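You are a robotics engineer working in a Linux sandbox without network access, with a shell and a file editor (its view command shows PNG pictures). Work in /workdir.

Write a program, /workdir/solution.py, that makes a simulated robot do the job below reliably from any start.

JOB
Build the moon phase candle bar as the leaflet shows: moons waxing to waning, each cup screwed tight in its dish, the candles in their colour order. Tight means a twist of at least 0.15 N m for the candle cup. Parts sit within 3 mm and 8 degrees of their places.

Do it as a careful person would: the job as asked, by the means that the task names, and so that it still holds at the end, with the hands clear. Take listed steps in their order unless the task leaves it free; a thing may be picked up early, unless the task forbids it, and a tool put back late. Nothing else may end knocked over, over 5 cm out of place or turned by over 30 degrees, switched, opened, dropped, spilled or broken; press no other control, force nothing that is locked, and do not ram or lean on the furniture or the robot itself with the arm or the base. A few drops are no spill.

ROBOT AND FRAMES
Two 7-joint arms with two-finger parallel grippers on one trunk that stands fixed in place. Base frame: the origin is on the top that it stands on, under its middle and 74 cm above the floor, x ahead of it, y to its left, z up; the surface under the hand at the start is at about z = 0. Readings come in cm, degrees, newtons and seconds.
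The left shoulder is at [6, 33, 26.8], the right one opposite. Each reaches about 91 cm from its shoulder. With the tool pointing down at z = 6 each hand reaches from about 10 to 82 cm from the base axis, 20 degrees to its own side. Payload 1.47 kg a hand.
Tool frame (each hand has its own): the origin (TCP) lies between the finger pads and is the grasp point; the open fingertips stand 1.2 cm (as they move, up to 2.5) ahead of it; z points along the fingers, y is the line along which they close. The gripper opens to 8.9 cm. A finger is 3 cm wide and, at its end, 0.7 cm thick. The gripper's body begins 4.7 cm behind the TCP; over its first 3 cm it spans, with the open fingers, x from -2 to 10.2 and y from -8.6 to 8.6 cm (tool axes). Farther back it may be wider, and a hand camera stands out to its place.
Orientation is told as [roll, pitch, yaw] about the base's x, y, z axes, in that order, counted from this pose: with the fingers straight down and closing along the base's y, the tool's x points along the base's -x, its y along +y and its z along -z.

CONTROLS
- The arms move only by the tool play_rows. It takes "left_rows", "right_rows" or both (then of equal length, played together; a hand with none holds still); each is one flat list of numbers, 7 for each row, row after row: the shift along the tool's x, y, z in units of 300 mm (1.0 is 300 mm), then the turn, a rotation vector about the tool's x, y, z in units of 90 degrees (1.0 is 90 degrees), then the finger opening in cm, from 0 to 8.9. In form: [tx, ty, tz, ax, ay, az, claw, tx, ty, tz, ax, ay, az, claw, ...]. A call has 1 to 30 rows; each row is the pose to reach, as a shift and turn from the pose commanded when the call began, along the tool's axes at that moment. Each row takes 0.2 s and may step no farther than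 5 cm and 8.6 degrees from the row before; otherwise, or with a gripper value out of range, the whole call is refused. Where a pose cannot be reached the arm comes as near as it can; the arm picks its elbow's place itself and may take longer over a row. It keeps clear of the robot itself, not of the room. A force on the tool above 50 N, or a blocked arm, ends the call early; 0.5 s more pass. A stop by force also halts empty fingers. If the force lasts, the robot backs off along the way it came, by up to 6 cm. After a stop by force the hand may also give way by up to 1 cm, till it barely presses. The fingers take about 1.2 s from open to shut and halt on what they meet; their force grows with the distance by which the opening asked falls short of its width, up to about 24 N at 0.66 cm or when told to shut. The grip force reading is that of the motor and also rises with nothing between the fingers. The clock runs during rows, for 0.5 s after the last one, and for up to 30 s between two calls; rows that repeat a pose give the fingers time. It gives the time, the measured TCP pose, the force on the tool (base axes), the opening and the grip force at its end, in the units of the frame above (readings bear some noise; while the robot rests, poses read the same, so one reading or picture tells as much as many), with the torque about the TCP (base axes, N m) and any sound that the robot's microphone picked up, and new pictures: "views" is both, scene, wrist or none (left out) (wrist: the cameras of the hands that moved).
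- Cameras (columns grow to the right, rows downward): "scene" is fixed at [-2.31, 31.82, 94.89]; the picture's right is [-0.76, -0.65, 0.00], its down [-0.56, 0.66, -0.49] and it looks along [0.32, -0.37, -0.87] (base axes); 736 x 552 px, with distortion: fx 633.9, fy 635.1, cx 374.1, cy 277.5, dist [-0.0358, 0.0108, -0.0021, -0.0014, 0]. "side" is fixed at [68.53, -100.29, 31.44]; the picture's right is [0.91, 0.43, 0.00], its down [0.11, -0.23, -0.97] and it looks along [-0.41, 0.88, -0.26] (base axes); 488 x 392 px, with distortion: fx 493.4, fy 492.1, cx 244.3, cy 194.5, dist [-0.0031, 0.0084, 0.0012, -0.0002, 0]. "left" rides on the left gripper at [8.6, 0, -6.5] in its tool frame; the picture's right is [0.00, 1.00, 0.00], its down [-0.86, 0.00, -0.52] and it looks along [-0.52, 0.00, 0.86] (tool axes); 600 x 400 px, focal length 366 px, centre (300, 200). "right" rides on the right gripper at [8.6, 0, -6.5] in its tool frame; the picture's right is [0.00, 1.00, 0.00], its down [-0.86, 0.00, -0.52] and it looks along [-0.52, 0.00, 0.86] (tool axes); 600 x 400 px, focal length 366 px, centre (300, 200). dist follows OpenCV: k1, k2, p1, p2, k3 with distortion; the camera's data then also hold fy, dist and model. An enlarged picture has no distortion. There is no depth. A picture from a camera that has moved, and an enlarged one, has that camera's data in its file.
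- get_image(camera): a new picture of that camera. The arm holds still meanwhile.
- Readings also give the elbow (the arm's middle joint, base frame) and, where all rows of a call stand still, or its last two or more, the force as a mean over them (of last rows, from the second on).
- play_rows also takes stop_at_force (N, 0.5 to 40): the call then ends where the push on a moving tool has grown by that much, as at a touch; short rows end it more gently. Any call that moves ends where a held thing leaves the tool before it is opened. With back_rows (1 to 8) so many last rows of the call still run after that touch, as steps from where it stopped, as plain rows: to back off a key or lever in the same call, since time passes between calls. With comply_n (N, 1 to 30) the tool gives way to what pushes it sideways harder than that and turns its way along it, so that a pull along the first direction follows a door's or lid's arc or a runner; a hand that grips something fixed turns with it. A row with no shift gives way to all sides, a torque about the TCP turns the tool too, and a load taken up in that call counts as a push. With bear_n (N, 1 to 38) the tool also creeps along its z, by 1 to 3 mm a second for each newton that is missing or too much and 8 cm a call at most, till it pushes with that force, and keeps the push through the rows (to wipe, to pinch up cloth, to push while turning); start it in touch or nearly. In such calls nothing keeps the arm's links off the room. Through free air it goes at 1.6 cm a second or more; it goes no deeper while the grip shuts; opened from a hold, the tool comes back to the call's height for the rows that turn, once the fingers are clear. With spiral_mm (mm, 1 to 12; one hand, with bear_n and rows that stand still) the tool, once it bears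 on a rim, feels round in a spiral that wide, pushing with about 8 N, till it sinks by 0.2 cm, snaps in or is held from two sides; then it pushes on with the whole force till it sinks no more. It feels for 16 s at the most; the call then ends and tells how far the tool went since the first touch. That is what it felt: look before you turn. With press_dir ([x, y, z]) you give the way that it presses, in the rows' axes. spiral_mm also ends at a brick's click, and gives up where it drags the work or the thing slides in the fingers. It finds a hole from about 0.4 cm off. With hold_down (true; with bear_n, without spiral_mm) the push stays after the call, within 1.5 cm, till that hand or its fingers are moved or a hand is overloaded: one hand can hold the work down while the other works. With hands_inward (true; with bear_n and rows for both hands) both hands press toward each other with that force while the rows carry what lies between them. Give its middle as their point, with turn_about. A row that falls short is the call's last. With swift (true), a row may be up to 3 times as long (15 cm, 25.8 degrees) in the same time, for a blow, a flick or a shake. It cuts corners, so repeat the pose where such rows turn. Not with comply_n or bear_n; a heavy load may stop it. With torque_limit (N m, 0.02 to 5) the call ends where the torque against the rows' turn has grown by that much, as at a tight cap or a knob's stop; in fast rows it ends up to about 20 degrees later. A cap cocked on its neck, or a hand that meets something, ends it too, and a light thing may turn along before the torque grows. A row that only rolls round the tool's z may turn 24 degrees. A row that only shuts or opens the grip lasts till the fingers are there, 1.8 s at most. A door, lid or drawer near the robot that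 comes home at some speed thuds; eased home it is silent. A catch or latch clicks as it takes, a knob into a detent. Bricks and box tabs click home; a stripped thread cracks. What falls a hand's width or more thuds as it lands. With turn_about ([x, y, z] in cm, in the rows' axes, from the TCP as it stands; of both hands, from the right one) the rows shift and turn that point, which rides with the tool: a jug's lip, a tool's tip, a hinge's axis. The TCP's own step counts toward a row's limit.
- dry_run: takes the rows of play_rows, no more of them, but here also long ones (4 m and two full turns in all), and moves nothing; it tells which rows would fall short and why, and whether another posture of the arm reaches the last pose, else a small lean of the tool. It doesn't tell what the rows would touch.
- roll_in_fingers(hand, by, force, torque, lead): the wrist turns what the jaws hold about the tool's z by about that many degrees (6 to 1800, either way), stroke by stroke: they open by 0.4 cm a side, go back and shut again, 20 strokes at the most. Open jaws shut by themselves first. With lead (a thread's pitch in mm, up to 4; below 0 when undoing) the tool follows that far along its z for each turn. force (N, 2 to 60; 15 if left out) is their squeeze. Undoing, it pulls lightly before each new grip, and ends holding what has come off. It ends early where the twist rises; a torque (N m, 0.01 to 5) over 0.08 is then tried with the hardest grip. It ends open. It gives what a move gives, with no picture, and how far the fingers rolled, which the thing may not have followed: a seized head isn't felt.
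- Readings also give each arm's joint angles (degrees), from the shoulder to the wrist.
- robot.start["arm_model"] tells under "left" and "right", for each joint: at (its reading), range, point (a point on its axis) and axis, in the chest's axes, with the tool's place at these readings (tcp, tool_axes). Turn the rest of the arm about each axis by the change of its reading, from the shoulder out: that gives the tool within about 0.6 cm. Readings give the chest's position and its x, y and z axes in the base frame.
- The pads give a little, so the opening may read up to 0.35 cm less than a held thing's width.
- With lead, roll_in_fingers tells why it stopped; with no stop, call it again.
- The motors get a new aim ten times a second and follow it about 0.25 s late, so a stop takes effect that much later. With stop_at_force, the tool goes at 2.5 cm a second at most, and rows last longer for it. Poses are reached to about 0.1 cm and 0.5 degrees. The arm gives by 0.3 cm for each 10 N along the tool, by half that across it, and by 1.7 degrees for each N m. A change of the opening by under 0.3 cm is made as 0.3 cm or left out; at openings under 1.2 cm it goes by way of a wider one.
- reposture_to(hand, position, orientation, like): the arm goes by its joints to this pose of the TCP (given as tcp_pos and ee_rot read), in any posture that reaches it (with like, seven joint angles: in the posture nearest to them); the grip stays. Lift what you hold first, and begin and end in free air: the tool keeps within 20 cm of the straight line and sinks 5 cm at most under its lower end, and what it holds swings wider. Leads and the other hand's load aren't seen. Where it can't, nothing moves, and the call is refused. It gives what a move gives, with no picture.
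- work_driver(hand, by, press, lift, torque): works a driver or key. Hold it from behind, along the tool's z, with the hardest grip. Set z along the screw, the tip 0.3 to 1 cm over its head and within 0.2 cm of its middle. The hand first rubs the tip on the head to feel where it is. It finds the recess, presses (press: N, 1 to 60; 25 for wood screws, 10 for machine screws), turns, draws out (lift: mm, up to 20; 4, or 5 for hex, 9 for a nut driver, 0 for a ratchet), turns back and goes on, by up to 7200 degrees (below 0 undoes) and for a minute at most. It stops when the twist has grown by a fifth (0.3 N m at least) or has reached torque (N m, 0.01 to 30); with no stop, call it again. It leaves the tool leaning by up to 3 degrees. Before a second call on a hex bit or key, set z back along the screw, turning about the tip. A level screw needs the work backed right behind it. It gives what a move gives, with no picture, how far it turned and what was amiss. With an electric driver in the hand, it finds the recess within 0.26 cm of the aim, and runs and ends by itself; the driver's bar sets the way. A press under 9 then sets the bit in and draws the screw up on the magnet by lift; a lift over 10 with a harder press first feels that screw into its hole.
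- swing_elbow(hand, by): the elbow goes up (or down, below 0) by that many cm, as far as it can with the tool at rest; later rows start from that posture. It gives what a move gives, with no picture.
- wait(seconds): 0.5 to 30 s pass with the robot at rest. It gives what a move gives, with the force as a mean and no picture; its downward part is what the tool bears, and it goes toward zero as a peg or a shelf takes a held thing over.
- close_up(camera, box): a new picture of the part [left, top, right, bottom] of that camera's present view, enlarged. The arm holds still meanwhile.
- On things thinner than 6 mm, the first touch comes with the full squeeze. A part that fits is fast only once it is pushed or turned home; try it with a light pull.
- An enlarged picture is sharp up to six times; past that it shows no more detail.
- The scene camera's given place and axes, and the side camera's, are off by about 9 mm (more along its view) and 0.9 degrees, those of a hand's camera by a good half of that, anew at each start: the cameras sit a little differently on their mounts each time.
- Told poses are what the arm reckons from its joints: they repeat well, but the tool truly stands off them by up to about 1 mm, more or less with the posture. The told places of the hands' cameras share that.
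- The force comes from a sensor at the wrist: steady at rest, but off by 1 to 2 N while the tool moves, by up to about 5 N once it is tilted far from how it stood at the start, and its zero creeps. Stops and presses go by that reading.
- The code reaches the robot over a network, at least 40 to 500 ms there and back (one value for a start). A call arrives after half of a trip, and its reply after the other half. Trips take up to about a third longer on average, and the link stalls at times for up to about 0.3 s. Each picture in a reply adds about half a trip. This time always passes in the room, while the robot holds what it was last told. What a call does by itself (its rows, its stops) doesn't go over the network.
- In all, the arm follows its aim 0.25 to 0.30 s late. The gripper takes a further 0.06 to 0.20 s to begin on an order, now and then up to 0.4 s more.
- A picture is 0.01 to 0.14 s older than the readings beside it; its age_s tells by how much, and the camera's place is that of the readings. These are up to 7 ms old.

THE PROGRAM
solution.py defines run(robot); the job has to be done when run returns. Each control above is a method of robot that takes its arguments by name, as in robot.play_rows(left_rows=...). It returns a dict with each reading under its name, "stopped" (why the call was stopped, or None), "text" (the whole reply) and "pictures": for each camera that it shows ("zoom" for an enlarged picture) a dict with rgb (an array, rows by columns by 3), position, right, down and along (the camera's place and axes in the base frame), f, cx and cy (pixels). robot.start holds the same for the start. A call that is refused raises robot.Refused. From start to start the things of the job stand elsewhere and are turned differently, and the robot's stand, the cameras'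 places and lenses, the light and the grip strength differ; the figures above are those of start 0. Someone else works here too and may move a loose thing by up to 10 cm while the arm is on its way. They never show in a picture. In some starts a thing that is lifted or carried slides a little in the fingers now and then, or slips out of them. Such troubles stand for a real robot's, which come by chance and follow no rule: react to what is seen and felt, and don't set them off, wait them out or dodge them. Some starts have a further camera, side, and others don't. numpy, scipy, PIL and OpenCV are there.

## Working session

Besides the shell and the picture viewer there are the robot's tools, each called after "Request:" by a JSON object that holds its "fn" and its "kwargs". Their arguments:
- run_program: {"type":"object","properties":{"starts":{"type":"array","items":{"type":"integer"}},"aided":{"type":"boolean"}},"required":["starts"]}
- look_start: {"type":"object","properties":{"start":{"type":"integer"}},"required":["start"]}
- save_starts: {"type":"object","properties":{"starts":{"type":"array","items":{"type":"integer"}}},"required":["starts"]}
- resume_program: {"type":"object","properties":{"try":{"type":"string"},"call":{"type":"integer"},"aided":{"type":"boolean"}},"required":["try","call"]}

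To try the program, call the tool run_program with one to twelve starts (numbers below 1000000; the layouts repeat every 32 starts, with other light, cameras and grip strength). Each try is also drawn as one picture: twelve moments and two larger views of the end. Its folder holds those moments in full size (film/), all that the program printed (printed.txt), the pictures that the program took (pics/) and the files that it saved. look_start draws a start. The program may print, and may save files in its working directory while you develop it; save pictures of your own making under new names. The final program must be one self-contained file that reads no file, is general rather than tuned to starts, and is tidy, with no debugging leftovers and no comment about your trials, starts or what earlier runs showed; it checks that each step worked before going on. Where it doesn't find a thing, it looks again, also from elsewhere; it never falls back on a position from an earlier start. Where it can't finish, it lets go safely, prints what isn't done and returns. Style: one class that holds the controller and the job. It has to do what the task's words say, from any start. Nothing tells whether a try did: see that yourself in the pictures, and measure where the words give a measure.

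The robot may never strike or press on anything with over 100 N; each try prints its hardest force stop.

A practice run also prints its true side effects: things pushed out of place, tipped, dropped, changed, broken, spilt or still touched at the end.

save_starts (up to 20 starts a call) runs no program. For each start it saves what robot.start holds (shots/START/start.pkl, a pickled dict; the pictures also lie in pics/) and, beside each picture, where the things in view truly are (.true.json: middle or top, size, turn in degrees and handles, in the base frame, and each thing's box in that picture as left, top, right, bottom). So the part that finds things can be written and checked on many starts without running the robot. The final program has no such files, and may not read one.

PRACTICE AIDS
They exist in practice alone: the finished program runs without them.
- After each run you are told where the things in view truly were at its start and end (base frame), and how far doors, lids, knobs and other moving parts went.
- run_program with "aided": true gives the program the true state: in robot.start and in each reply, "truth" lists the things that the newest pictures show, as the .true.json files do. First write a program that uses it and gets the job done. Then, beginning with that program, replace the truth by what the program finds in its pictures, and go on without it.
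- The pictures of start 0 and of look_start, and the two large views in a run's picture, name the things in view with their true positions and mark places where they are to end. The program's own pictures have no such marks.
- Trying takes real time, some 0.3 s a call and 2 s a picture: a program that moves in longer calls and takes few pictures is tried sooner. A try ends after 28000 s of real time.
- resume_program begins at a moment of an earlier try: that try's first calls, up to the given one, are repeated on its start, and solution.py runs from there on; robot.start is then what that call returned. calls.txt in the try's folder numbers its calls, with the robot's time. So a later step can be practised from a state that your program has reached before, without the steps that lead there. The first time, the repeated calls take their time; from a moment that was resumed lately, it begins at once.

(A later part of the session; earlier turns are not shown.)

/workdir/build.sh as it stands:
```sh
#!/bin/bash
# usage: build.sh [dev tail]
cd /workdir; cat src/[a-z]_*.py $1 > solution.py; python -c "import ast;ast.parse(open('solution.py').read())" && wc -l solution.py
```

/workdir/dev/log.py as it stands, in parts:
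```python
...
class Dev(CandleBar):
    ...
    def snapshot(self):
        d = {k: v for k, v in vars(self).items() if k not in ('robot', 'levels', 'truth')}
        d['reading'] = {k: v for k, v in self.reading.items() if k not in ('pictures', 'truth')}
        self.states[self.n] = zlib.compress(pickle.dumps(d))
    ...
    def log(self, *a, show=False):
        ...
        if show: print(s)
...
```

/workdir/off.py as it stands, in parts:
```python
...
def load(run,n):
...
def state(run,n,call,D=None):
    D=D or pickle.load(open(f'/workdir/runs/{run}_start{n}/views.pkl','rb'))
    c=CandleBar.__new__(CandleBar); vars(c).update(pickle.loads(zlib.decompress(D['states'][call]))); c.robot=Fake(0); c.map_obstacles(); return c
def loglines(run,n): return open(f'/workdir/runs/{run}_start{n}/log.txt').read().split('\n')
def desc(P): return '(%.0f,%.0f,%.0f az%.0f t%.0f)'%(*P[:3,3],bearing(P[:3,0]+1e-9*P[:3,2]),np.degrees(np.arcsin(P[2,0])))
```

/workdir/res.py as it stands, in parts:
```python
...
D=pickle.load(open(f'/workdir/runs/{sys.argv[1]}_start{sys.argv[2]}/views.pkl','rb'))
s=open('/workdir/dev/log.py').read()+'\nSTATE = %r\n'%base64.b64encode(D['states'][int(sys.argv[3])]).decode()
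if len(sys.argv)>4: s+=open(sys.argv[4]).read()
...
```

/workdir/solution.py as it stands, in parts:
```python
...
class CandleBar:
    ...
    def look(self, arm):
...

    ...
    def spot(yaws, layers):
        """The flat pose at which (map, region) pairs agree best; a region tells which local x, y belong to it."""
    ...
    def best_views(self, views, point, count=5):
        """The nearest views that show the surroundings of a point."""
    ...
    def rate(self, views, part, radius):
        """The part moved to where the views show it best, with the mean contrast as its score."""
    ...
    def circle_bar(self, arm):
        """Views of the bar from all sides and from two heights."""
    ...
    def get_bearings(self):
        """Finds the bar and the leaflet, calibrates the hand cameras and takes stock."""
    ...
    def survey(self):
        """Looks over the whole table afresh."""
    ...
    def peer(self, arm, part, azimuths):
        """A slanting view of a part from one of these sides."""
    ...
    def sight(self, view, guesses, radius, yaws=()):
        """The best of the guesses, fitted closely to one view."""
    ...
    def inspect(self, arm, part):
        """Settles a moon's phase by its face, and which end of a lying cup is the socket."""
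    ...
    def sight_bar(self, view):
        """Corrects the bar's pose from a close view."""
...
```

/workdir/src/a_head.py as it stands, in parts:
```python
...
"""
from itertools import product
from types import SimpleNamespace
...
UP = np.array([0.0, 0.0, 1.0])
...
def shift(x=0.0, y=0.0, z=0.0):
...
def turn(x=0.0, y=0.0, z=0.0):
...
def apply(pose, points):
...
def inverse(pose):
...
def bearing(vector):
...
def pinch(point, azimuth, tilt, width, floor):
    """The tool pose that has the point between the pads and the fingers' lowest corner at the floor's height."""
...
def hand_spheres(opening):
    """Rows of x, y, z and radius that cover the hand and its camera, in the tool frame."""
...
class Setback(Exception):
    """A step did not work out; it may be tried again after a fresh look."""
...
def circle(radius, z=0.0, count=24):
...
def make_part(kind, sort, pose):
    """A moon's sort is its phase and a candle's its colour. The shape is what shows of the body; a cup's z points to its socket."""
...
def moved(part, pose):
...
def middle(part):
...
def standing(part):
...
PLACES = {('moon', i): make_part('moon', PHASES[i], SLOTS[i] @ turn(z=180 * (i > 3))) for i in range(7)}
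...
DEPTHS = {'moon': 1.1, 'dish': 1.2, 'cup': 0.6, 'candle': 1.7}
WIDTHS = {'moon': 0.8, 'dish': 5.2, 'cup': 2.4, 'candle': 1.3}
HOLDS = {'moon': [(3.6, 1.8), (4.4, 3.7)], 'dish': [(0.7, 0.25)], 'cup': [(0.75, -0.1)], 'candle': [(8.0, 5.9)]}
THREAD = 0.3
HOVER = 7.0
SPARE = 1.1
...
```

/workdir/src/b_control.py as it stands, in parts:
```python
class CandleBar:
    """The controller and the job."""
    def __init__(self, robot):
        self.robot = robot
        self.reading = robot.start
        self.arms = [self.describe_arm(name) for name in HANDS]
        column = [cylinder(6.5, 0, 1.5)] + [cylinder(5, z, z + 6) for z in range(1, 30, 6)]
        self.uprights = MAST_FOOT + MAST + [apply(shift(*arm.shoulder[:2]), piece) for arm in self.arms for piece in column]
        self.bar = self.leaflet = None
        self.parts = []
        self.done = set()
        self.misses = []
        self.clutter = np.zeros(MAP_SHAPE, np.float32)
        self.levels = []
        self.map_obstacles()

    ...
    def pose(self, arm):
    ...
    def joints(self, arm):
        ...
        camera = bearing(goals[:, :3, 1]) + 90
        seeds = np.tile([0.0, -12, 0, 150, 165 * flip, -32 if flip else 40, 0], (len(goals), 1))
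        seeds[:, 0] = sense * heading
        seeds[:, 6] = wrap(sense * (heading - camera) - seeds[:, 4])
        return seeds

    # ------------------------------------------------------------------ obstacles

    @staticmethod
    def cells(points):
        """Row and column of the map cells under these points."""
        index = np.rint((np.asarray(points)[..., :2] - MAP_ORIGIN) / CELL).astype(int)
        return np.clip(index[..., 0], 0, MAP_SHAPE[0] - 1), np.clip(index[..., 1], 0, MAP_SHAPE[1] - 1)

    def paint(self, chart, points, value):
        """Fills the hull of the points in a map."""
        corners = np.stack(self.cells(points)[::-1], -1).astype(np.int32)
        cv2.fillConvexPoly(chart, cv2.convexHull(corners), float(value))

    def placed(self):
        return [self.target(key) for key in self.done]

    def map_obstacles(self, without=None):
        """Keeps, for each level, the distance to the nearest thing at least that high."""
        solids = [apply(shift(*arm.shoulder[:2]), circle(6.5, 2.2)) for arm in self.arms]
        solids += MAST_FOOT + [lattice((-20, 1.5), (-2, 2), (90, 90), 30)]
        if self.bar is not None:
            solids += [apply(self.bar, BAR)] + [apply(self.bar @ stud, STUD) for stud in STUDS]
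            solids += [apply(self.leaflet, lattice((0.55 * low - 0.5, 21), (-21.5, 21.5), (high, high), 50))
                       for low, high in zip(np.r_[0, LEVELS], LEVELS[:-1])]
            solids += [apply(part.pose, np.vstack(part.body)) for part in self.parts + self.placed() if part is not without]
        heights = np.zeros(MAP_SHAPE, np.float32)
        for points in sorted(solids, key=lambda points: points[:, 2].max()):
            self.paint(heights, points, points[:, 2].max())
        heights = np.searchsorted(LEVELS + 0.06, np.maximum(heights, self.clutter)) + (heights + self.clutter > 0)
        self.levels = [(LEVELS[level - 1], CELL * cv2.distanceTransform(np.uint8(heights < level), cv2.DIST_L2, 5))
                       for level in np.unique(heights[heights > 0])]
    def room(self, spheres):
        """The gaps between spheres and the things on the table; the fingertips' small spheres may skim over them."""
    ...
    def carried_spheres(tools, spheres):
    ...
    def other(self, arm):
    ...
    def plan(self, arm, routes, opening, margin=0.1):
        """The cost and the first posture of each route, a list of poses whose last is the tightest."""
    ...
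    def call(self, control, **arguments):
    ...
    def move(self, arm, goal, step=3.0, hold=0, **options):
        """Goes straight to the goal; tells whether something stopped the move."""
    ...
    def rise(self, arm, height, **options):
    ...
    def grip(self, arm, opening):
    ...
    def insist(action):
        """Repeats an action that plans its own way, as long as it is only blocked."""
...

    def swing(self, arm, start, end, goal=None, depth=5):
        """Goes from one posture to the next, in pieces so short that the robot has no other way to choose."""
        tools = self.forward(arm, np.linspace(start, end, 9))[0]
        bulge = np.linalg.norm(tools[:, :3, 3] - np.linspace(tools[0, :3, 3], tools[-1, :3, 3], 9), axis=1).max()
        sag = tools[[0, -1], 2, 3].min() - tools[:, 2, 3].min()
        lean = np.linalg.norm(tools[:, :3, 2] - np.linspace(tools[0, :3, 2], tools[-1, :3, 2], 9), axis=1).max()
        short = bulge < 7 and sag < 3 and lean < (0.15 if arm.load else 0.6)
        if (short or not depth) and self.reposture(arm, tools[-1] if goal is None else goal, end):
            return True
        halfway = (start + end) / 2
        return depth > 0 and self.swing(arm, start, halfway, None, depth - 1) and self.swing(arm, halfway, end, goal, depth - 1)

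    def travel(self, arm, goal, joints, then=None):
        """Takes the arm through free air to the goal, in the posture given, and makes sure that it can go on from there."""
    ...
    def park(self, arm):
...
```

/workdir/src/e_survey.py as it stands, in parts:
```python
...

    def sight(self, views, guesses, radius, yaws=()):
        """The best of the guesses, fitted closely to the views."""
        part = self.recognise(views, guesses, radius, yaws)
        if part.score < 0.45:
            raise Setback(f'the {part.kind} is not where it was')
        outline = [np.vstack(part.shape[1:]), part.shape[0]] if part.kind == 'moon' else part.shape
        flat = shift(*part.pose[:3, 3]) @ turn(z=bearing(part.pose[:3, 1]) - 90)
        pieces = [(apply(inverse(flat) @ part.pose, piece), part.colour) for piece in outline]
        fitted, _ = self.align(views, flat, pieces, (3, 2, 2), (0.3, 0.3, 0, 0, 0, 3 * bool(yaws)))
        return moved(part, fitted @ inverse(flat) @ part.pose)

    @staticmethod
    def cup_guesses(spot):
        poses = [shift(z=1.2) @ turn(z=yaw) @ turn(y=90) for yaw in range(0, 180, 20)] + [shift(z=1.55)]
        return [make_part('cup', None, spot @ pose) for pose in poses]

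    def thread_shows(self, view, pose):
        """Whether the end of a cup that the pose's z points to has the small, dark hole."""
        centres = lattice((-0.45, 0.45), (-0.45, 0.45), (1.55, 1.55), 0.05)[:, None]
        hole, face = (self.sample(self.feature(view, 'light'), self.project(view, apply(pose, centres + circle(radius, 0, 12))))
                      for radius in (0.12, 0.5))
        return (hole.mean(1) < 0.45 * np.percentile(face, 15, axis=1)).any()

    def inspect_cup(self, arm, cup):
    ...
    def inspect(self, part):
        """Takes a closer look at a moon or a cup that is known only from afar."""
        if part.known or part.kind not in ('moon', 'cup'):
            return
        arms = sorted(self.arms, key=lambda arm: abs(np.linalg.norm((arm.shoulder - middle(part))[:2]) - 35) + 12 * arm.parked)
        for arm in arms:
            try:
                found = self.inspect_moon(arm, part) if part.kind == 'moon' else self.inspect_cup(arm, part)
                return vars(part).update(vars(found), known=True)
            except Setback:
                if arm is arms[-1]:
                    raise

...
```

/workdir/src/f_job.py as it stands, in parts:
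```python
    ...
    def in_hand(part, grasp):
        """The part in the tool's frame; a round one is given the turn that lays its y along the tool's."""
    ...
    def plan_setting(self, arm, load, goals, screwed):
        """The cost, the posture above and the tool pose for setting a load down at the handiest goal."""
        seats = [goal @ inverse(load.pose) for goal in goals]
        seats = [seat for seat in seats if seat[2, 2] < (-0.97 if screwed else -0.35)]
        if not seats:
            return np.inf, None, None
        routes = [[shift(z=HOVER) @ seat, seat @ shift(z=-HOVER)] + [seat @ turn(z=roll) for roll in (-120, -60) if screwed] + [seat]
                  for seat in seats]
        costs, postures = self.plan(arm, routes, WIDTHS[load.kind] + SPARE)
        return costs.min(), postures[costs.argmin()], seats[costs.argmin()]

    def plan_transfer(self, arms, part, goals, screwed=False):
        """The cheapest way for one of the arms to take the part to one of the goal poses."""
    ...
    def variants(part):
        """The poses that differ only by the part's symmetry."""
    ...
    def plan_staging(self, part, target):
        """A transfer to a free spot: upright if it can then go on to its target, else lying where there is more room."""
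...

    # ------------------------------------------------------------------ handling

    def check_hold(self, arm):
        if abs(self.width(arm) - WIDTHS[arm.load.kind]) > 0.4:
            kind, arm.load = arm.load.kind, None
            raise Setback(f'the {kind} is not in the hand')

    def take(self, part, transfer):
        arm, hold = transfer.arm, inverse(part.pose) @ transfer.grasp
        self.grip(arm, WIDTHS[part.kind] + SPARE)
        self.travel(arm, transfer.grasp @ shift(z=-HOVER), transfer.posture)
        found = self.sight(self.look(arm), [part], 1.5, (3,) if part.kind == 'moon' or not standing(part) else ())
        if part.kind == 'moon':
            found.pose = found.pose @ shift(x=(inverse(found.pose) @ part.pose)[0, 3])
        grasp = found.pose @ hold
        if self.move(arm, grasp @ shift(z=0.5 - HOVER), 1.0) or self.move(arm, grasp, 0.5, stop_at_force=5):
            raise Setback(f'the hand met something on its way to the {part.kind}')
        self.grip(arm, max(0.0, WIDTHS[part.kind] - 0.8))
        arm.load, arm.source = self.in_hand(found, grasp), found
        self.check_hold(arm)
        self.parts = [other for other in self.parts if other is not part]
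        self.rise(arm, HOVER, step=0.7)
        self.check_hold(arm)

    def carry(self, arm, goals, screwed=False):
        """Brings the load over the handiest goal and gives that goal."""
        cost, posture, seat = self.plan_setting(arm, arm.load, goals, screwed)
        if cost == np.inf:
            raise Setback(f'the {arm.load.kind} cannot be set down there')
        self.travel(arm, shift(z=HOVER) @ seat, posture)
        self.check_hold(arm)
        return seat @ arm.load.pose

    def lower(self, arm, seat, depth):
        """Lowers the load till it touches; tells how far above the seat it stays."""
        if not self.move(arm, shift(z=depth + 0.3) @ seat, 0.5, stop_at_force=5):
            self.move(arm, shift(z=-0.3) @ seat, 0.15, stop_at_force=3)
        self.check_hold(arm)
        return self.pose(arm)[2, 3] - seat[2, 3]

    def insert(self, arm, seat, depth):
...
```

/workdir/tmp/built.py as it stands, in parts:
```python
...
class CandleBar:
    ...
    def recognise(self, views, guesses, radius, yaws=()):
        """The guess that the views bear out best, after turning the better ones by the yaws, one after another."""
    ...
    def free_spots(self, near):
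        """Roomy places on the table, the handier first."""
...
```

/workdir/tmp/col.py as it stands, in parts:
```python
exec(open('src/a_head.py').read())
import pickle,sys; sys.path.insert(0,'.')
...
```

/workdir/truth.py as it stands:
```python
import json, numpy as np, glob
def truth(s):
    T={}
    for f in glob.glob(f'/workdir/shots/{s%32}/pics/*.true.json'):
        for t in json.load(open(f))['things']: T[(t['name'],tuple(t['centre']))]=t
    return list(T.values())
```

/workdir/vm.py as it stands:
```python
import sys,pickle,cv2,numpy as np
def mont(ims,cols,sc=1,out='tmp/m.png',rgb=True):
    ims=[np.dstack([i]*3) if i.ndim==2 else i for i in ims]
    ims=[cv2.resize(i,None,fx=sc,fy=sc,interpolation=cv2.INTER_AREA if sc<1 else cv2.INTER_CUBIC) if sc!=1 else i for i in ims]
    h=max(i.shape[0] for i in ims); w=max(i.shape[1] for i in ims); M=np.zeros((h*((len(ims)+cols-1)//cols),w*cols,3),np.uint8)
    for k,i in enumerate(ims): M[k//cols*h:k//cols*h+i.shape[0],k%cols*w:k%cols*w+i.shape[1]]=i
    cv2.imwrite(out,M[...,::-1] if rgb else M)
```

View /workdir/runs/003_start0/a.png

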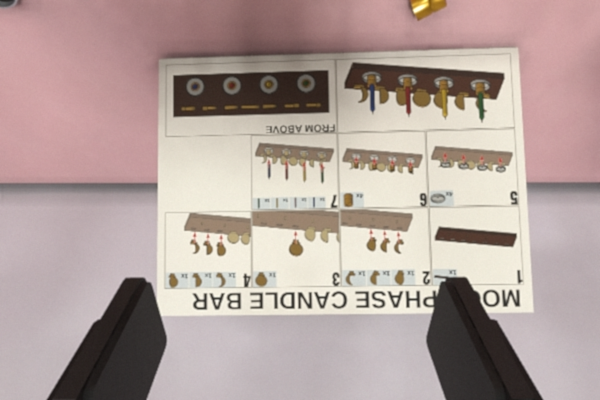

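```bash
cd /workdir && cp src/f_job.py tmp/f_job_025.py && python - <<'EOF'
s=open('src/f_job.py').read()
head=s[:s.index("    # ------------------------------------------------------------------ handling")]
old=head[head.index("    @staticmethod\n    def grasps(part):"):head.index("    @staticmethod\n    def in_hand")]
new='''    @staticmethod
    def grasps(part):
        """Families of tool poses that take the part; within a family it comes to sit alike in the hand."""
        width, axis = WIDTHS[part.kind], part.pose[:3, 2]
        if not standing(part):
            for tilt, yaw, along in [(55, 180, 0.94), (-35, 0, 0.94), (45, 180, 1.05), (-45, 0, 1.05), (-25, 0, 0.94),
                                     *product((0, 25, -25), (0, 180), [0])]:
                point = apply(part.pose, [0, 0, along])
                yield 0.5 * (abs(tilt) == 25), [pinch(point, bearing(axis) + yaw, tilt, width, point[2] - width / 2 + 0.1)]
        elif axis[2] < 0:
            for tilt, yaw in (55, 180), (-35, 0), (45, 180), (-45, 0):
                hold = turn(y=-90) @ pinch(np.array([1.0, 0, 0]), yaw, tilt, width, 0.1 - width / 2)
                yield 0, [shift(*part.pose[:3, 3]) @ turn(z=azimuth) @ hold for azimuth in range(0, 360, 15)]
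        else:
            point = apply(part.pose, [{'crescent': 1, 'half': 1, 'gibbous': 0.6}.get(part.sort, 0), 0, 0])
            yaw = bearing(part.pose[:3, 0])
            families = [[yaw], [yaw + 180]] if part.kind == 'moon' else [range(0, 360, 15)]
            for (rank, (height, floor)), tilt, azimuths in product(enumerate(HOLDS[part.kind]), (0, 20, -20, 38, -38), families):
                yield 2 * rank + 0.05 * abs(tilt), [pinch(point + height * UP, azimuth, tilt, width, point[2] + floor) for azimuth in azimuths]

'''
head=head.replace(old,new).replace("(-0.97 if screwed else -0.35)","(-0.999 if screwed else -0.35)")
tail='''    # ------------------------------------------------------------------ handling

    def check_hold(self, arm):
        if abs(self.width(arm) - WIDTHS[arm.load.kind]) > 0.4:
            kind, arm.load = arm.load.kind, None
            raise Setback(f'the {kind} is not in the hand')

    def take(self, part, transfer):
        """Looks at the part once more from above, grips it and lifts it."""
        arm, hold = transfer.arm, inverse(part.pose) @ transfer.grasp
        self.grip(arm, WIDTHS[part.kind] + SPARE)
        self.travel(arm, transfer.grasp @ shift(z=-HOVER), transfer.posture, then=transfer.grasp)
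        found = self.sight([self.look(arm)], [part], 1.5, (3,) if part.kind == 'moon' or not standing(part) else ())
        if part.kind == 'moon':
            found.pose = found.pose @ shift(x=(inverse(found.pose) @ part.pose)[0, 3])
        grasp = found.pose @ hold
        self.misses.append((arm, transfer.posture))
        if self.move(arm, grasp @ shift(z=0.5 - HOVER), 1.0) or self.move(arm, grasp, 0.5, stop_at_force=5):
            raise Setback(f'the hand met something on its way to the {part.kind}')
        self.grip(arm, max(0.0, WIDTHS[part.kind] - 0.8))
        arm.load, arm.source = self.in_hand(found, grasp), found
        self.check_hold(arm)
        self.misses.pop()
        self.parts = [other for other in self.parts if other is not part]
        self.rise(arm, HOVER, step=0.7)
        self.check_hold(arm)

    def carry(self, arm, goals, screwed=False):
        """Brings the load over the handiest goal and gives the tool pose that sets it down there."""
        def attempt():
            cost, posture, seat = self.plan_setting(arm, arm.load, goals, screwed)
            if cost == np.inf:
                raise Setback(f'the {arm.load.kind} cannot be set down there')
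            self.travel(arm, shift(z=HOVER) @ seat, posture, then=seat)
            return seat

        seat = self.insist(attempt)
        self.check_hold(arm)
        return seat

    def height_over(self, arm, seat):
        self.check_hold(arm)
        return self.pose(arm)[2, 3] - seat[2, 3]

    def lower(self, arm, seat, depth):
        """Lowers the load till it touches; tells how far above the seat it stays."""
        if not self.move(arm, shift(z=depth + 0.5) @ seat, 0.5, stop_at_force=5):
            self.move(arm, shift(z=-0.5) @ seat, 0.15, stop_at_force=3)
        return self.height_over(arm, seat)

    def press(self, arm, seat, **options):
        """Pushes the load straight down; tells how far above the seat it stays."""
        self.move(arm, arm.aim, hold=4, bear_n=8, press_dir=(-arm.aim[2, :3]).tolist(), **options)
        arm.aim = self.pose(arm)
        return self.height_over(arm, seat)

    def insert(self, arm, seat, spiral):
        """Lowers the load into its place, feeling round for the way in if it lands on the rim; tells whether it went in."""
        depth = DEPTHS[arm.load.kind]
        height = self.lower(arm, seat, depth)
        if 0.15 < height < depth + 1:
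            height = self.press(arm, seat)
        if 0.6 * depth < height < depth + 1:
            height = self.press(arm, seat, spiral_mm=spiral)
        if height > 0.6 * depth:
            self.rise(arm, HOVER - height, step=0.7)
        return height <= 0.6 * depth

    def release(self, arm):
        self.grip(arm, WIDTHS[arm.load.kind] + SPARE)
        arm.load = None

    def withdraw(self, arm):
        self.move(arm, arm.aim @ shift(z=-HOVER), 1.0)

    def screw_tight(self, arm):
        """Turns the cup on its stud till the twist rises; if it does not, the cup is lifted off again."""
        rolled = 0.0
        for _ in range(6):
            reply = self.call('roll_in_fingers', hand=arm.name, by=1700 - rolled, force=20, torque=TWIST, lead=1.0)
            arm.aim = self.pose(arm)
            rolled += abs(reply['fingers rolled'])
            if 'twist' in (reply['stopped'] or ''):
                return True
            if rolled > 1600:
                break
        self.grip(arm, WIDTHS['cup'] - 0.8)
        self.check_hold(arm)
        if self.rise(arm, HOVER, step=0.3, stop_at_force=6):
            self.release(arm)
            raise Setback('the cup is on its thread but not tight')
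        return False

    def stage(self, part, transfer):
        """Moves a part to a free spot."""
        arm = transfer.arm
        self.take(part, transfer)
        seat = self.carry(arm, transfer.goals)
        if self.lower(arm, seat, 0.5) > 1.0:
            self.rise(arm, HOVER, step=0.7)
            raise Setback('the spot is not free')
        vars(part).update(pose=seat @ arm.load.pose, known=False)
        self.parts.append(part)
        self.release(arm)
        self.withdraw(arm)

    def put_back(self, arm):
        """Returns the load to where it was taken from or, failing that, lowers it till it rests on something."""
        self.check_hold(arm)
        part = arm.source
        try:
            seat = self.carry(arm, self.variants(part))
            if part.kind in ('dish', 'cup') or not any(self.insert(arm, seat, spiral) for spiral in (4, 8)):
                self.lower(arm, seat, DEPTHS[part.kind])
        except Setback:
            if arm.load:
                self.rise(arm, -self.pose(arm)[2, 3], step=1.5, stop_at_force=4)
        if arm.load:
            self.release(arm)

    def fit(self, arm, key):
        """Puts the load in its place on the bar."""
        kind, screwed = key[0], key[0] == 'cup'
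        for spiral in (3, 5, 8):
            seat = inverse(self.bar) @ self.carry(arm, self.variants(self.target(key)), screwed)
            self.sight_bar([self.look(arm)])
            if self.insert(arm, shift(z=THREAD * screwed) @ self.bar @ seat, spiral) and (not screwed or self.screw_tight(arm)):
                self.release(arm)
                return self.withdraw(arm)
        raise Setback(f'the {kind} does not go into its place')

    # ------------------------------------------------------------------ the job

    def target(self, key):
        return moved(PLACES[key], self.bar @ PLACES[key].pose)

    def shows(self, views, key):
        """Whether one of the views shows the part in its place."""
        return any(self.rate([view], self.target(key), 0.3).score > 0.42 for view in views)

    def confirm(self, arm, key):
        """Counts a place as done if the part is seen in it, from above or else from the side."""
        self.done.add(key)
        self.map_obstacles()
        try:
            view = self.look(arm)
            self.sight_bar([view])
            if self.shows([view], key):
                return
        except Setback:
            pass
        for side in (-90, 90):
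            view = self.peer(arm, self.target(key), bearing(self.bar[:3, 0]) + side + np.array([-30, 0, 30]))
            self.sight_bar([view])
            if self.shows([view], key):
                return
        self.done.remove(key)
        raise Setback(f'the {key[0]} is not in its place')

    def choose(self, key):
        """The loose part for a place: of the right sort, and as far left or right among its like as the place is."""
        target = self.target(key)
        rivals = [self.target(other) for other in PLACES if other not in self.done and (other[0], PLACES[other].sort) == (key[0], target.sort)]
        rank = sum(rival.pose[1, 3] < target.pose[1, 3] - 0.1 for rival in rivals)
        while True:
            alike = [part for part in self.parts if (part.kind, part.sort) == (target.kind, target.sort)]
            alike = alike or [part for part in self.parts if part.kind == target.kind == 'moon' and not part.known]
            if not alike:
                raise Setback(f'no {target.kind} for this place is in sight')
            part = sorted(alike, key=lambda part: part.pose[1, 3])[min(rank, len(alike) - 1)]
            self.inspect(part)
            if part.sort == target.sort:
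                return part

    def fetch(self, part, target):
        """Takes the part so that it can go to its target and gives the arm; if there is no such way, stages it."""
        self.map_obstacles(part)
        transfer = self.plan_transfer(self.arms, part, self.variants(target), part.kind == 'cup')
        if transfer.cost < np.inf:
            self.take(part, transfer)
            return transfer.arm
        if part.kind in ('dish', 'cup'):
            transfer = self.plan_staging(part, target)
        if transfer.cost == np.inf:
            raise Setback(f'no way was found to bring the {part.kind} to its place')
        return self.stage(part, transfer)

    def place(self, key):
        part = self.choose(key)
        for _ in range(4):
            self.inspect(part)
            arm = self.insist(lambda: self.fetch(part, self.target(key)))
            if arm:
                self.fit(arm, key)
                return self.confirm(arm, key)
        raise Setback(f'the {part.kind} could not be brought within reach')

    def recover(self):
        """Brings the hands up, empty."""
        self.map_obstacles()
        for arm in self.arms:
            with suppress(Setback):
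                if arm.load:
                    self.put_back(arm)
            arm.load = None
            if self.pose(arm)[2, 3] < 20:
                self.grip(arm, min(8.9, max(arm.claw, self.width(arm) + SPARE)))
                self.withdraw(arm)

    def achieve(self, key):
        """Tries for a place; after a setback, everything is looked at afresh."""
        for _ in range(5):
            if key in self.done or self.patience == 0:
                break
            try:
                if self.stale:
                    self.survey()
                self.stale = False
                self.place(key)
            except Setback as setback:
                print(f'{key[0]} {key[1] + 1}: {setback}')
                self.stale, self.patience = True, self.patience - 1
                self.recover()
        self.misses = []

    def review(self):
        """Looks the bar over and strikes off what is no longer in its place."""
        self.map_obstacles()
        views = self.circle_bar(min(self.arms, key=lambda arm: arm.parked))
        self.sight_bar(self.best_views(views, self.bar[:3, 3], 3))
        for key in list(self.done):
            if key[0] in ('moon', 'candle') and not self.shows(views, key):
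                self.done.remove(key)
                self.stale = True

    def build(self):
        self.get_bearings()
        for _ in range(2):
            for kind, index in PLACES:
                if kind not in BENEATH or (BENEATH[kind], index) in self.done:
                    self.achieve((kind, index))
            with suppress(Setback):
                self.review()
            if len(self.done) == len(PLACES):
                break

    def finish(self):
        """Clears the hands away and says what is not done."""
        self.recover()
        for arm in self.arms:
            with suppress(Setback):
                if not arm.parked:
                    self.park(arm)
        missing = [f'{kind} {index + 1}' for kind, index in PLACES if (kind, index) not in self.done]
        print('Not done: ' + ', '.join(missing) if missing else 'The candle bar is built.')

    def run(self):
        try:
            self.build()
        except (Setback, self.robot.Refused) as reason:
            print(f'Giving up: {reason}')
        self.finish()


def run(robot):
    CandleBar(robot).run()
'''
open('src/f_job.py','w').write(head+tail)
a=open('src/a_head.py').read()
a=a.replace("from itertools import product","from contextlib import suppress\nfrom itertools import product")
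a=a.replace("THREAD = 0.3\n","BENEATH = {'cup': 'dish', 'candle': 'cup'}\nTHREAD = 0.3\nTWIST = 0.22\n")
open('src/a_head.py','w').write(a)
b=open('src/b_control.py').read()
b=b.replace("        self.misses = []\n        self.clutter","        self.misses = []\n        self.stale = False\n        self.patience = 25\n        self.clutter")
open('src/b_control.py','w').write(b)
EOF
grep -l "roll_in" runs/0[0-2]*/solution.py | head -3; grep -h -A25 "rolled" runs/01[0-3]_start0/printed.txt | cut -c1-220 | head -50
```

```text
runs/012_start0/solution.py
runs/020_start0/solution.py
runs/021_start0/solution.py
roll t 154.4 [22.82  4.44  6.61] err [-0.21  0.08 -0.02] [ 0.39 -0.31 -0.1 ] F [0.3, 0.2, 0.1] T [-0.03, 0.04, -0.01] w 3.49 0.1  ['fingers rolled: 360.0', 'strokes: 3']
[56.4, -8.1, 3.4, 157.0, 0.1, 30.7, -122.5]
roll t 182.6 [22.85  4.44  6.54] err [-0.18  0.08 -0.09] [ 0.08 -0.4  -0.4 ] F [0.1, 0.1, 0.1] T [-0.03, 0.02, -0.01] w 3.49 0.0  ['fingers rolled: 360.0', 'strokes: 3']
[51.9, -8.2, 8.0, 157.3, 1.7, 30.2, -124.0]
roll t 216.0 [22.89  4.46  6.44] err [-0.14  0.1  -0.19] [ -0.8    0.96 117.39] F [0.4, 0.1, 0.3] T [-0.01, 0.05, -0.02] w 3.49 0.1 the twist at the wrist rose to the torque asked for ['fingers rolled: 235.0', 'strokes: 
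[37.5, -8.7, 23.1, 157.4, 6.5, 29.9, -9.9]
roll t 228.5 [22.9   4.45  6.42] err [-0.13  0.09 -0.21] [ -0.83   1.13 116.79] F [0.3, 0.1, 0.1] T [-0.01, 0.05, -0.01] w 3.49 0.1 the twist at the wrist rose to the torque asked for ['fingers rolled: 0.0', 'strokes: 2'
[37.5, -8.6, 23.1, 157.4, 6.7, 29.8, -10.7]
```

```bash
cd /workdir && python - <<'EOF'
s=open('src/f_job.py').read()
old=s[s.index("    def screw_tight"):s.index("    def stage(")]
new='''    def screw_tight(self, arm):
        """Turns the cup on its stud till the twist rises at the thread's end; if it does not, the cup is lifted off again."""
        start, rolled, twisted = arm.aim, 0.0, False
        self.grip(arm, WIDTHS['cup'] + SPARE)
        for _ in range(6):
            if not twisted and rolled < 1600:
                reply = self.call('roll_in_fingers', hand=arm.name, by=1700 - rolled, force=20, torque=TWIST, lead=1.0)
                rolled, twisted = rolled + abs(reply['fingers rolled']), 'twist' in (reply['stopped'] or '')
        if twisted and rolled < 600:
            self.call('roll_in_fingers', hand=arm.name, by=-rolled - 180, force=20, torque=2 * TWIST, lead=-1.0)
        arm.aim = self.pose(arm)
        if twisted and rolled >= 600:
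            return True
        self.grip(arm, WIDTHS['cup'] + SPARE)
        self.move(arm, start)
        self.grip(arm, WIDTHS['cup'] - 0.8)
        if self.rise(arm, HOVER, step=0.3, stop_at_force=6):
            self.release(arm)
            raise Setback('the cup neither tightens nor comes off')
        self.check_hold(arm)
        return False

'''
s=s.replace(old,new)
old=s[s.index("    def confirm"):s.index("    def choose")]
new='''    def confirm(self, arm, key):
        """Counts a place as done if the part is seen in it, from above or else from a side."""
        self.done.add(key)
        self.map_obstacles()
        for side in (0, -90, 90):
            with suppress(Setback):
                azimuths = bearing(self.bar[:3, 0]) + side + np.array([-30, 0, 30])
                view = self.peer(arm, self.target(key), azimuths) if side else self.look(arm)
                with suppress(Setback):
                    self.sight_bar([view])
                if self.shows([view], key):
                    return
        self.done.remove(key)
        raise Setback(f'the {key[0]} is not in its place')

'''
s=s.replace(old,new)
open('src/f_job.py','w').write(s)
b=open('src/b_control.py').read()
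old=b[b.index("        for _ in range(5):\n            try:\n                return action()"):b.index("    def swing")]
new='''        for _ in range(6):
            try:
                return action()
            except Blocked as blocked:
                why = str(blocked)
        raise Setback(why)

'''
b=b.replace(old,new); open('src/b_control.py','w').write(b)
e=open('src/e_survey.py').read()
e=e.replace("""            return
        arms = sorted(self.arms, key=lambda arm: abs(""","""            return
        self.map_obstacles()
        arms = sorted(self.arms, key=lambda arm: abs(""")
open('src/e_survey.py','w').write(e)

d=open('dev/log.py').read()
old=d[d.index("    def sight(self"):d.index("    def take(self")]
new='''    def sight(self, views, guesses, radius, yaws=()):
        try: p = super().sight(views, guesses, radius, yaws)
        except Setback: self.log('sight failed', self.recognise(views, guesses, radius, yaws).score); raise
        self.saved[-1]['found'] = (p.kind, p.sort, p.pose)
        self.log('sight', sys._getframe(1).f_code.co_name, p.kind, p.sort, p.pose[:3, 3], 'ax', p.pose[:3, 2], 'd', (p.pose - guesses[0].pose)[:2, 3], 'score', self.rate(views, p, .3).score); return p
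    def sight_bar(self, views, guess=None):
        b = self.bar
        try: super().sight_bar(views, guess)
        except Setback: self.log('BAR FAILED'); raise
        d = inverse(b) @ self.bar
        self.saved[-1]['found'] = self.bar
        self.log('bar d', d[:2, 3], bearing(d[:3, 0]))
    def blocked(self, arm, joints, why):
        self.log('BLOCKED', arm.name, why, self.joints(arm).round().astype(int), '->', joints.round().astype(int)); self.snapshot(); return super().blocked(arm, joints, why)
    def press(self, arm, seat, **k):
        h = super().press(arm, seat, **k); self.log('press', k, h, 'off', (self.pose(arm) - seat)[:2, 3]); return h
    def shows(self, views, key):
        self.log('shows', key, np.array([self.rate([v], self.target(key), .3).score for v in views])); return super().shows(views, key)
    def stage(self, part, t):
        self.log('stage to', t.goals[0][:3, 3], 'ax', t.goals[0][:3, 2]); return super().stage(part, t)
    def put_back(self, arm):
        self.log('put back'); return super().put_back(arm)
'''
d=d.replace(old,new)
old=d[d.index("    def place(self"):]
new='''    def place(self, key):
        self.step = '%s%d' % key; self.snapshot(); self.log('SNAP real %.0f' % (time.time() - T0))
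        if time.time() - T0 > LIMIT: raise RuntimeError('dev limit')
        try: return super().place(key)
        except Setback as e: self.log('SETBACK', e); raise
    def review(self):
        self.step = 'review'; self.snapshot(); self.log('SNAP review'); return super().review()
EXTRA = True
LIMIT = 6000
PATIENCE = 10
STATE = None
T0 = time.time()
def job(c): c.run()
def run(robot):
    t = time.time()
    if STATE:
        c = Dev.__new__(Dev); vars(c).update(misses=[], stale=False); vars(c).update(pickle.loads(zlib.decompress(base64.b64decode(STATE)))); c.robot = robot
        if 'left_tcp_pos' in robot.start: c.reading = robot.start
        c.map_obstacles(); c.get_bearings = lambda: None
    else: c = Dev(robot)
    c.patience = PATIENCE
    try: job(c)
    except Exception: print(traceback.format_exc()[-500:])
    print('done', len(c.done), 'calls', c.n, 't', c.reading['t'], 'real %.0f' % (time.time() - t), 'cpu %.0f' % time.process_time())
    open('log.txt', 'w').write('\\n'.join(c.lines) + '\\n')
    pickle.dump(dict(states=c.states, views=c.saved, mounts=[a.mount for a in c.arms], colours=[getattr(a, 'table_colour', None) for a in c.arms], leaflet=c.leaflet, clutter=c.clutter.astype(np.float16)), open('views.pkl', 'wb'))
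'''
d=d.replace(old,new)
open('dev/log.py','w').write(d)
o=open('off.py').read()
o=o.replace("c=CandleBar.__new__(CandleBar); vars(c).update(","c=CandleBar.__new__(CandleBar); c.misses=[]; vars(c).update(")
open('off.py','w').write(o)
EOF
./build.sh dev/log.py; grep -n "SETBACK\|SNAP" runs/025_start1/log.txt | sed -n '12,60p' | cut -c1-140; grep -n "cup" runs/025_start1/log.txt | grep "take\|sight\|stock" | cut -c1-220 | head -40
```

```text
1468 solution.py
63:169 t299 moon5 SNAP fit
68:179 t331 moon6 SNAP real 882
73:189 t351 moon6 SNAP fit
83:210 t435 moon6 SETBACK the moon does not go into its place
86:217 t454 moon6 SNAP survey
88:242 t488 moon6 SNAP real 1414
93:252 t511 moon6 SNAP fit
97:261 t544 dish0 SNAP real 1603
102:271 t565 dish0 SNAP fit
107:279 t580 dish1 SNAP real 1685
112:288 t596 dish1 SNAP fit
117:299 t631 dish2 SNAP real 1894
121:307 t646 dish2 SNAP fit
125:314 t661 dish3 SNAP real 1977
129:323 t681 dish3 SNAP fit
135:333 t699 cup0 SNAP real 2092
155:385 t842 cup0 SETBACK the cup is not in the hand
156:387 t845 cup0 SNAP survey
159:413 t877 cup0 SNAP real 2510
169:438 t936 cup0 SNAP fit
173:439 t938 cup0 SETBACK the arm cannot get there
176:446 t954 cup0 SNAP survey
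178:471 t985 cup0 SNAP real 2757
194:513 t1100 cup0 SNAP fit
198:515 t1105 cup0 SETBACK the arm cannot get there
202:525 t1124 cup1 SNAP real 3085
205:531 t1136 cup1 SETBACK the cup is not in the hand
206:533 t1139 cup1 SNAP survey
209:559 t1174 cup1 SNAP real 3201
213:568 t1197 cup1 SNAP fit
217:571 t1204 cup1 SETBACK the arm cannot get there
221:579 t1223 cup1 SNAP survey
223:604 t1257 cup1 SNAP real 3389
227:613 t1278 cup1 SNAP fit
231:616 t1284 cup1 SETBACK the arm cannot get there
235:626 t1321 cup2 SNAP real 3551
239:632 t1336 cup2 SETBACK there is no free way
240:634 t1341 cup2 SNAP survey
242:634 t1341 cup2 SNAP real 3594
136:336 t705 cup0 sight cup None [47.11, 46.07, 1.2] d [-0.18, -0.2] score 0.75
137:336 t705 cup0 take left cup None cost 0.74 tilt 0.0 q [-18, 5, 0, 135, 0, 40, 35]
138:339 t712 cup0 sight cup None [47.04, 46.08, 1.2] d [-0.07, 0.01] score 0.79
142:350 t735 cup0 take left cup None cost 0.31 tilt 0.0 q [-8, 20, 0, 114, 0, 46, -8]
143:353 t752 cup0 sight cup None [58.36, 39.74, 1.2] d [0.36, -0.26] score 0.76
147:364 t774 cup0 take left cup None cost 0.42 tilt 0.0 q [-10, 20, 0, 114, 0, 46, -10]
148:367 t791 cup0 sight cup None [58.02, 41.87, 1.2] d [0.02, -0.13] score 0.77
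152:378 t812 cup0 take left cup None cost 0.42 tilt 0.0 q [-20, 25, 0, 107, 0, 48, -20]
153:381 t832 cup0 sight cup None [58.1, 52.0, 1.2] d [0.1, -0.0] score 0.78
158:413 t877 cup0 stock 12 2s cagr(44,12)63 caye(43,18)58 care(45,7)57 cabl(42,23)62 cu(58,53)61 cu(20,42)55 cu(10,17)55 cu(9,-18)53
160:416 t887 cup0 sight cup None [57.5, 52.51, 1.2] d [-0.25, -0.12] score 0.73
161:416 t887 cup0 take left cup None cost 3.49 tilt 55.0 q [-20, 10, -6, 145, 151, 32, -164]
162:419 t897 cup0 sight cup None [57.73, 52.77, 1.2] d [0.24, 0.26] score 0.76
166:430 t922 cup0 take left cup None cost 1.95 tilt 0.0 q [-9, 9, 0, 127, 0, 44, 6]
167:433 t926 cup0 sight cup None [52.08, 39.91, 1.55] d [0.08, -0.09] score 0.4
177:471 t985 cup0 stock 12 2s cagr(44,12)63 caye(43,18)63 care(45,7)55 cabl(42,22)62 cu(20,41)59 cu(52,40)57 cu(9,-18)53 cu(10,17)51
179:474 t994 cup0 sight cup None [19.78, 41.54, 1.2] d [-0.03, 0.32] score 0.77
180:474 t994 cup0 take left cup None cost 1.55 tilt -25.0 q [-51, -25, -1, 164, 12, 64, 20]
181:477 t1025 cup0 sight cup None [19.75, 41.5, 1.2] d [-0.03, -0.04] score 0.76
185:488 t1048 cup0 take left cup None cost 2.97 tilt -35.0 q [-70, -19, 2, 167, 65, 37, 57]
186:491 t1056 cup0 sight cup None [29.49, 58.26, 1.2] d [-0.51, 0.26] score 0.62
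191:505 t1084 cup0 take left cup None cost 1.95 tilt 0.0 q [-46, -18, 0, 157, 0, 41, -1]
192:508 t1090 cup0 sight cup None [28.36, 55.87, 1.55] d [0.36, -0.13] score 0.63
203:525 t1124 cup1 take left cup None cost 3.24 tilt 0.0 q [-8, 9, 0, 127, 0, 44, 7]
204:528 t1128 cup1 sight cup None [52.13, 39.83, 1.55] d [-0.08, 0.09] score 0.42
208:559 t1174 cup1 stock 12 2s cagr(44,12)63 caye(43,17)58 care(45,7)57 cabl(42,23)61 cu(59,45)57 cu(9,17)56 cu(28,56)55 cu(9,-18)52
210:559 t1174 cup1 take left cup None cost 3.74 tilt 0.0 q [-13, 22, 0, 109, 0, 49, 2]
211:563 t1186 cup1 sight cup None [58.73, 45.27, 1.55] d [-0.07, -0.2] score 0.41
222:604 t1257 cup1 stock 12 2s cagr(44,12)63 caye(43,18)63 care(45,7)56 cabl(42,23)62 cu(9,-18)56 cu(59,45)52 cu(28,56)50 cu(10,17)50
224:604 t1257 cup1 take left cup None cost 3.74 tilt 0.0 q [-13, 21, 0, 109, 0, 49, 2]
225:608 t1268 cup1 sight cup None [58.81, 45.13, 1.55] d [0.02, -0.24] score 0.42
237:631 t1330 cup2 sight cup None [9.42, 17.49, 1.2] d [-0.21, 0.24] score 0.81
238:631 t1330 cup2 take left cup None cost 6.04 tilt -25.0 q [95, -58, -54, 172, 150, -44, -47]
241:634 t1341 cup2 stock 0 0s 
```

```bash
cd /workdir && cat > tmp/b.py <<'EOF'
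exec(open('/workdir/off.py').read())
c=state('025',1,333)
cups=[p for p in c.parts if p.kind=='cup']
for p in cups: print(p.pose[:3,3],p.pose[:3,2])
p=max(cups,key=lambda p:p.pose[0,3])
for flip in (0,180):
    q=moved(p,p.pose@turn(y=flip)); 
    c.parts=[x for x in c.parts if x is not p]; c.map_obstacles()
    print('axis',bearing(q.pose[:3,2]))
    for pen,gs in c.grasps(q):
        for arm in c.arms[:1]:
            routes=[[g@shift(z=-HOVER),shift(z=HOVER)@g,g] for g in gs]
            cost,post=c.plan(arm,routes,3.5)
            gap=c.room(c.carried_spheres(np.array(gs),hand_spheres(3.5))).min(1)
            print(desc(gs[0]),cost,gap)
    t=time.time(); tr=c.plan_staging(q,c.target(('cup',0))); print(tr.cost,time.time()-t,tr.goals[0][:3,3],tr.goals[0][:3,2])
im=np.uint8(np.clip(c.levels[0][1]*20,0,255))
im=cv2.cvtColor(im,cv2.COLOR_GRAY2BGR); im[c.levels[0][1]==0]=(0,0,200)
for s in c.free_spots([middle(p),middle(c.target(('cup',0)))]):
    r,cc=c.cells(s[:3,3]); cv2.circle(im,(int(cc),int(r)),4,(0,255,0),-1)
r,cc=c.cells(p.pose[:3,3]); cv2.circle(im,(int(cc),int(r)),4,(255,0,0),-1)
cv2.imwrite('tmp/m.png',im[::-1,::-1])
EOF
python tmp/b.py
```

```text
[47.29 46.27  1.2 ] [0.69 0.72 0.  ]
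[ 9.34 17.26  1.2 ] [0.64 0.77 0.  ]
[  9.43 -17.84   1.2 ] [-0.72  0.69  0.  ]
axis 46.00000000000001
(48,48,3 az-134 t55) [2.13] [3.2]
(48,47,3 az46 t-35) [0.01] [2.44]
(49,48,3 az-134 t45) [1.19] [3.3]
(49,48,3 az46 t-45) [2.87] [0.16]
(48,47,3 az46 t-25) [0.] [3.3]
(47,46,3 az46 t0) [0.15] [2.05]
(47,46,3 az-134 t0) [0.87] [2.05]
(47,46,3 az46 t25) [0.9] [1.3]
(48,47,3 az-134 t25) [1.12] [2.55]
(48,47,3 az46 t-25) [0.] [2.55]
(47,46,3 az-134 t-25) [inf] [-0.01]
0.9608360817172759 16.798619747161865 [58.  40.   1.2] [0.5  0.87 0.  ]
axis -134.0
(46,45,3 az46 t55) [inf] [-1.4]
(46,45,3 az-134 t-35) [inf] [-2.16]
(46,45,3 az46 t45) [inf] [0.05]
(46,45,3 az-134 t-45) [inf] [-2.2]
(46,45,3 az-134 t-25) [inf] [-0.01]
(47,46,3 az-134 t0) [0.87] [2.05]
(47,46,3 az46 t0) [0.15] [2.05]
(48,47,3 az-134 t25) [1.12] [2.55]
(47,46,3 az46 t25) [0.9] [1.3]
(47,46,3 az-134 t-25) [inf] [-0.01]
(48,47,3 az46 t-25) [0.] [2.55]
1.0779653553152566 3.2636630535125732 [58.  40.   1.2] [0.5  0.87 0.  ]
```

View /workdir/tmp/m.png

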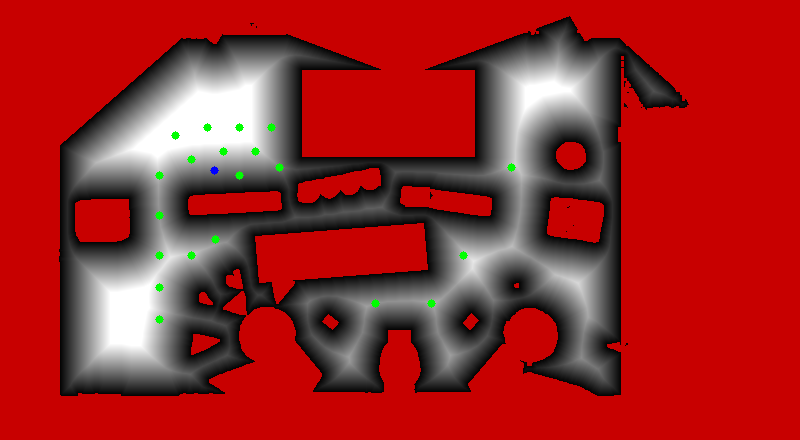

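```bash
cd /workdir && cat > tmp/b.py <<'EOF'
exec(open('/workdir/off.py').read())
D=pickle.load(open('/workdir/runs/025_start1/views.pkl','rb'))
for call in (333,413):
    c=state('025',1,call,D)
    for i in range(4):
        t=c.target(('cup',i)); 
        staged=make_part('cup',None,shift(52,40,1.55))
        load=c.in_hand(staged,next(c.grasps(staged))[1][0])
        seats=[g@inverse(load.pose) for g in c.variants(t)]
        gaps=np.array([c.room(c.carried_spheres(np.array([s]),hand_spheres(3.5))).min() for s in seats])
        print(call,i,t.pose[:3,3],'r',[round(np.linalg.norm((a.shoulder-t.pose[:3,3])[:2]),1) for a in c.arms],[round(c.plan_setting(a,load,c.variants(t),True)[0],1) for a in c.arms],gaps.round(1))
EOF
python tmp/b.py; cat tmp/a2.py | head -60
```

```text
333 0 [23.   29.24  4.04] r [np.float64(17.4), np.float64(64.5)] [np.float64(inf), np.float64(inf)] [-0.1 -0.1 -0.1 -0.1  0.2  0.2 -0.1 -0.1 -0.1 -0.1 -0.1 -0.1 -0.1 -0.1 -0.1 -0.1  0.2  0.2 -0.1 -0.1 -0.1 -0.1 -0.1 -0.1]
333 1 [23.8  19.27  4.04] r [np.float64(22.5), np.float64(55.2)] [np.float64(3.2), np.float64(0.1)] [2.  1.8 1.8 2.  2.6 3.3 3.8 3.  2.6 1.9 1.8 2.  2.  1.8 1.8 2.  2.6 3.3 3.8 3.  2.6 1.9 1.8 2. ]
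333 2 [24.6   9.3   4.04] r [np.float64(30.1), np.float64(46.2)] [np.float64(0.1), np.float64(0.1)] [2.  1.8 1.8 2.  2.6 3.  3.8 3.1 2.6 1.9 1.8 1.8 2.  1.8 1.8 2.  2.6 3.  3.8 3.1 2.6 1.9 1.8 1.8]
333 3 [25.4  -0.66  4.04] r [np.float64(38.9), np.float64(37.7)] [np.float64(0.1), np.float64(0.0)] [2.3 2.  2.  2.2 2.6 3.  3.7 3.1 2.3 2.  2.  2.1 2.3 2.  2.  2.2 2.6 3.  3.7 3.1 2.3 2.  2.  2.1]
413 0 [23.   29.24  4.04] r [np.float64(17.4), np.float64(64.5)] [np.float64(2.0), np.float64(inf)] [2.1 1.9 1.8 2.  2.3 3.  3.8 3.  2.6 2.3 1.8 2.  2.1 1.9 1.8 2.  2.3 3.  3.8 3.  2.6 2.3 1.8 2. ]
413 1 [23.8  19.27  4.04] r [np.float64(22.5), np.float64(55.2)] [np.float64(3.2), np.float64(0.1)] [2.  1.8 1.8 2.  2.6 3.3 3.8 3.  2.6 1.9 1.8 2.  2.  1.8 1.8 2.  2.6 3.3 3.8 3.  2.6 1.9 1.8 2. ]
413 2 [24.6   9.3   4.04] r [np.float64(30.1), np.float64(46.2)] [np.float64(0.1), np.float64(0.1)] [2.  1.8 1.8 2.  2.6 3.  3.8 3.1 2.6 1.9 1.8 1.8 2.  1.8 1.8 2.  2.6 3.  3.8 3.1 2.6 1.9 1.8 1.8]
413 3 [25.4  -0.66  4.04] r [np.float64(38.9), np.float64(37.7)] [np.float64(0.1), np.float64(0.0)] [2.3 2.  2.  2.2 2.6 3.  3.7 3.1 2.3 2.  2.  2.1 2.3 2.  2.  2.2 2.6 3.  3.7 3.1 2.3 2.  2.  2.1]
exec(open('/workdir/off.py').read())
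cal=pickle.load(open('tmp/cal.pkl','rb'))
for n in map(int,sys.argv[1:]):
    c,V=load('015',n)
    for a in c.arms:
        if (n,a.name) in cal: a.mount,c.bar=cal[n,a.name]
    V=[c.unmasked(v) for v in V]
    sc,c.leaflet=c.spot_leaflet(V); c.take_stock(V)
    out=[]; t0=time.time()
    for key in PLACES:
        for p in c.parts: p.known=True
        try: part=c.choose(key)
        except Setback:
            cand=[p for p in c.parts if p.kind==key[0]]
            if not cand: out.append('none'); c.done.add(key); continue
            cand[0].sort=PLACES[key].sort; part=cand[0]
        tg=c.target(key); s='%s%d:'%(key[0][:2],key[1])
        for _ in range(4):
            c.map_obstacles(part)
            t=c.plan_transfer(c.arms,part,c.variants(tg),key[0]=='cup')
            if t.cost<np.inf: s+='%s%.0f/%.1f'%(t.arm.name[0],np.degrees(np.arcsin(t.grasp[2,0])),t.cost); break
            t=c.plan_staging(part,tg)
            if t.cost==np.inf: s+='FAIL'; break
            load_=c.in_hand(part,t.grasp); seat=c.plan_setting(t.arm,load_,t.goals,False)[2]; part.pose=seat@load_.pose
            s+='%s%.0f/%.1f>(%.0f,%.0f%s)'%(t.arm.name[0],np.degrees(np.arcsin(t.grasp[2,0])),t.cost,*part.pose[:2,3],'' if standing(part) else 'L')
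        out.append(s); c.parts=[p for p in c.parts if p is not part]; c.done.add(key)
    print(n,'%.0fs'%(time.time()-t0),' '.join(out))
```

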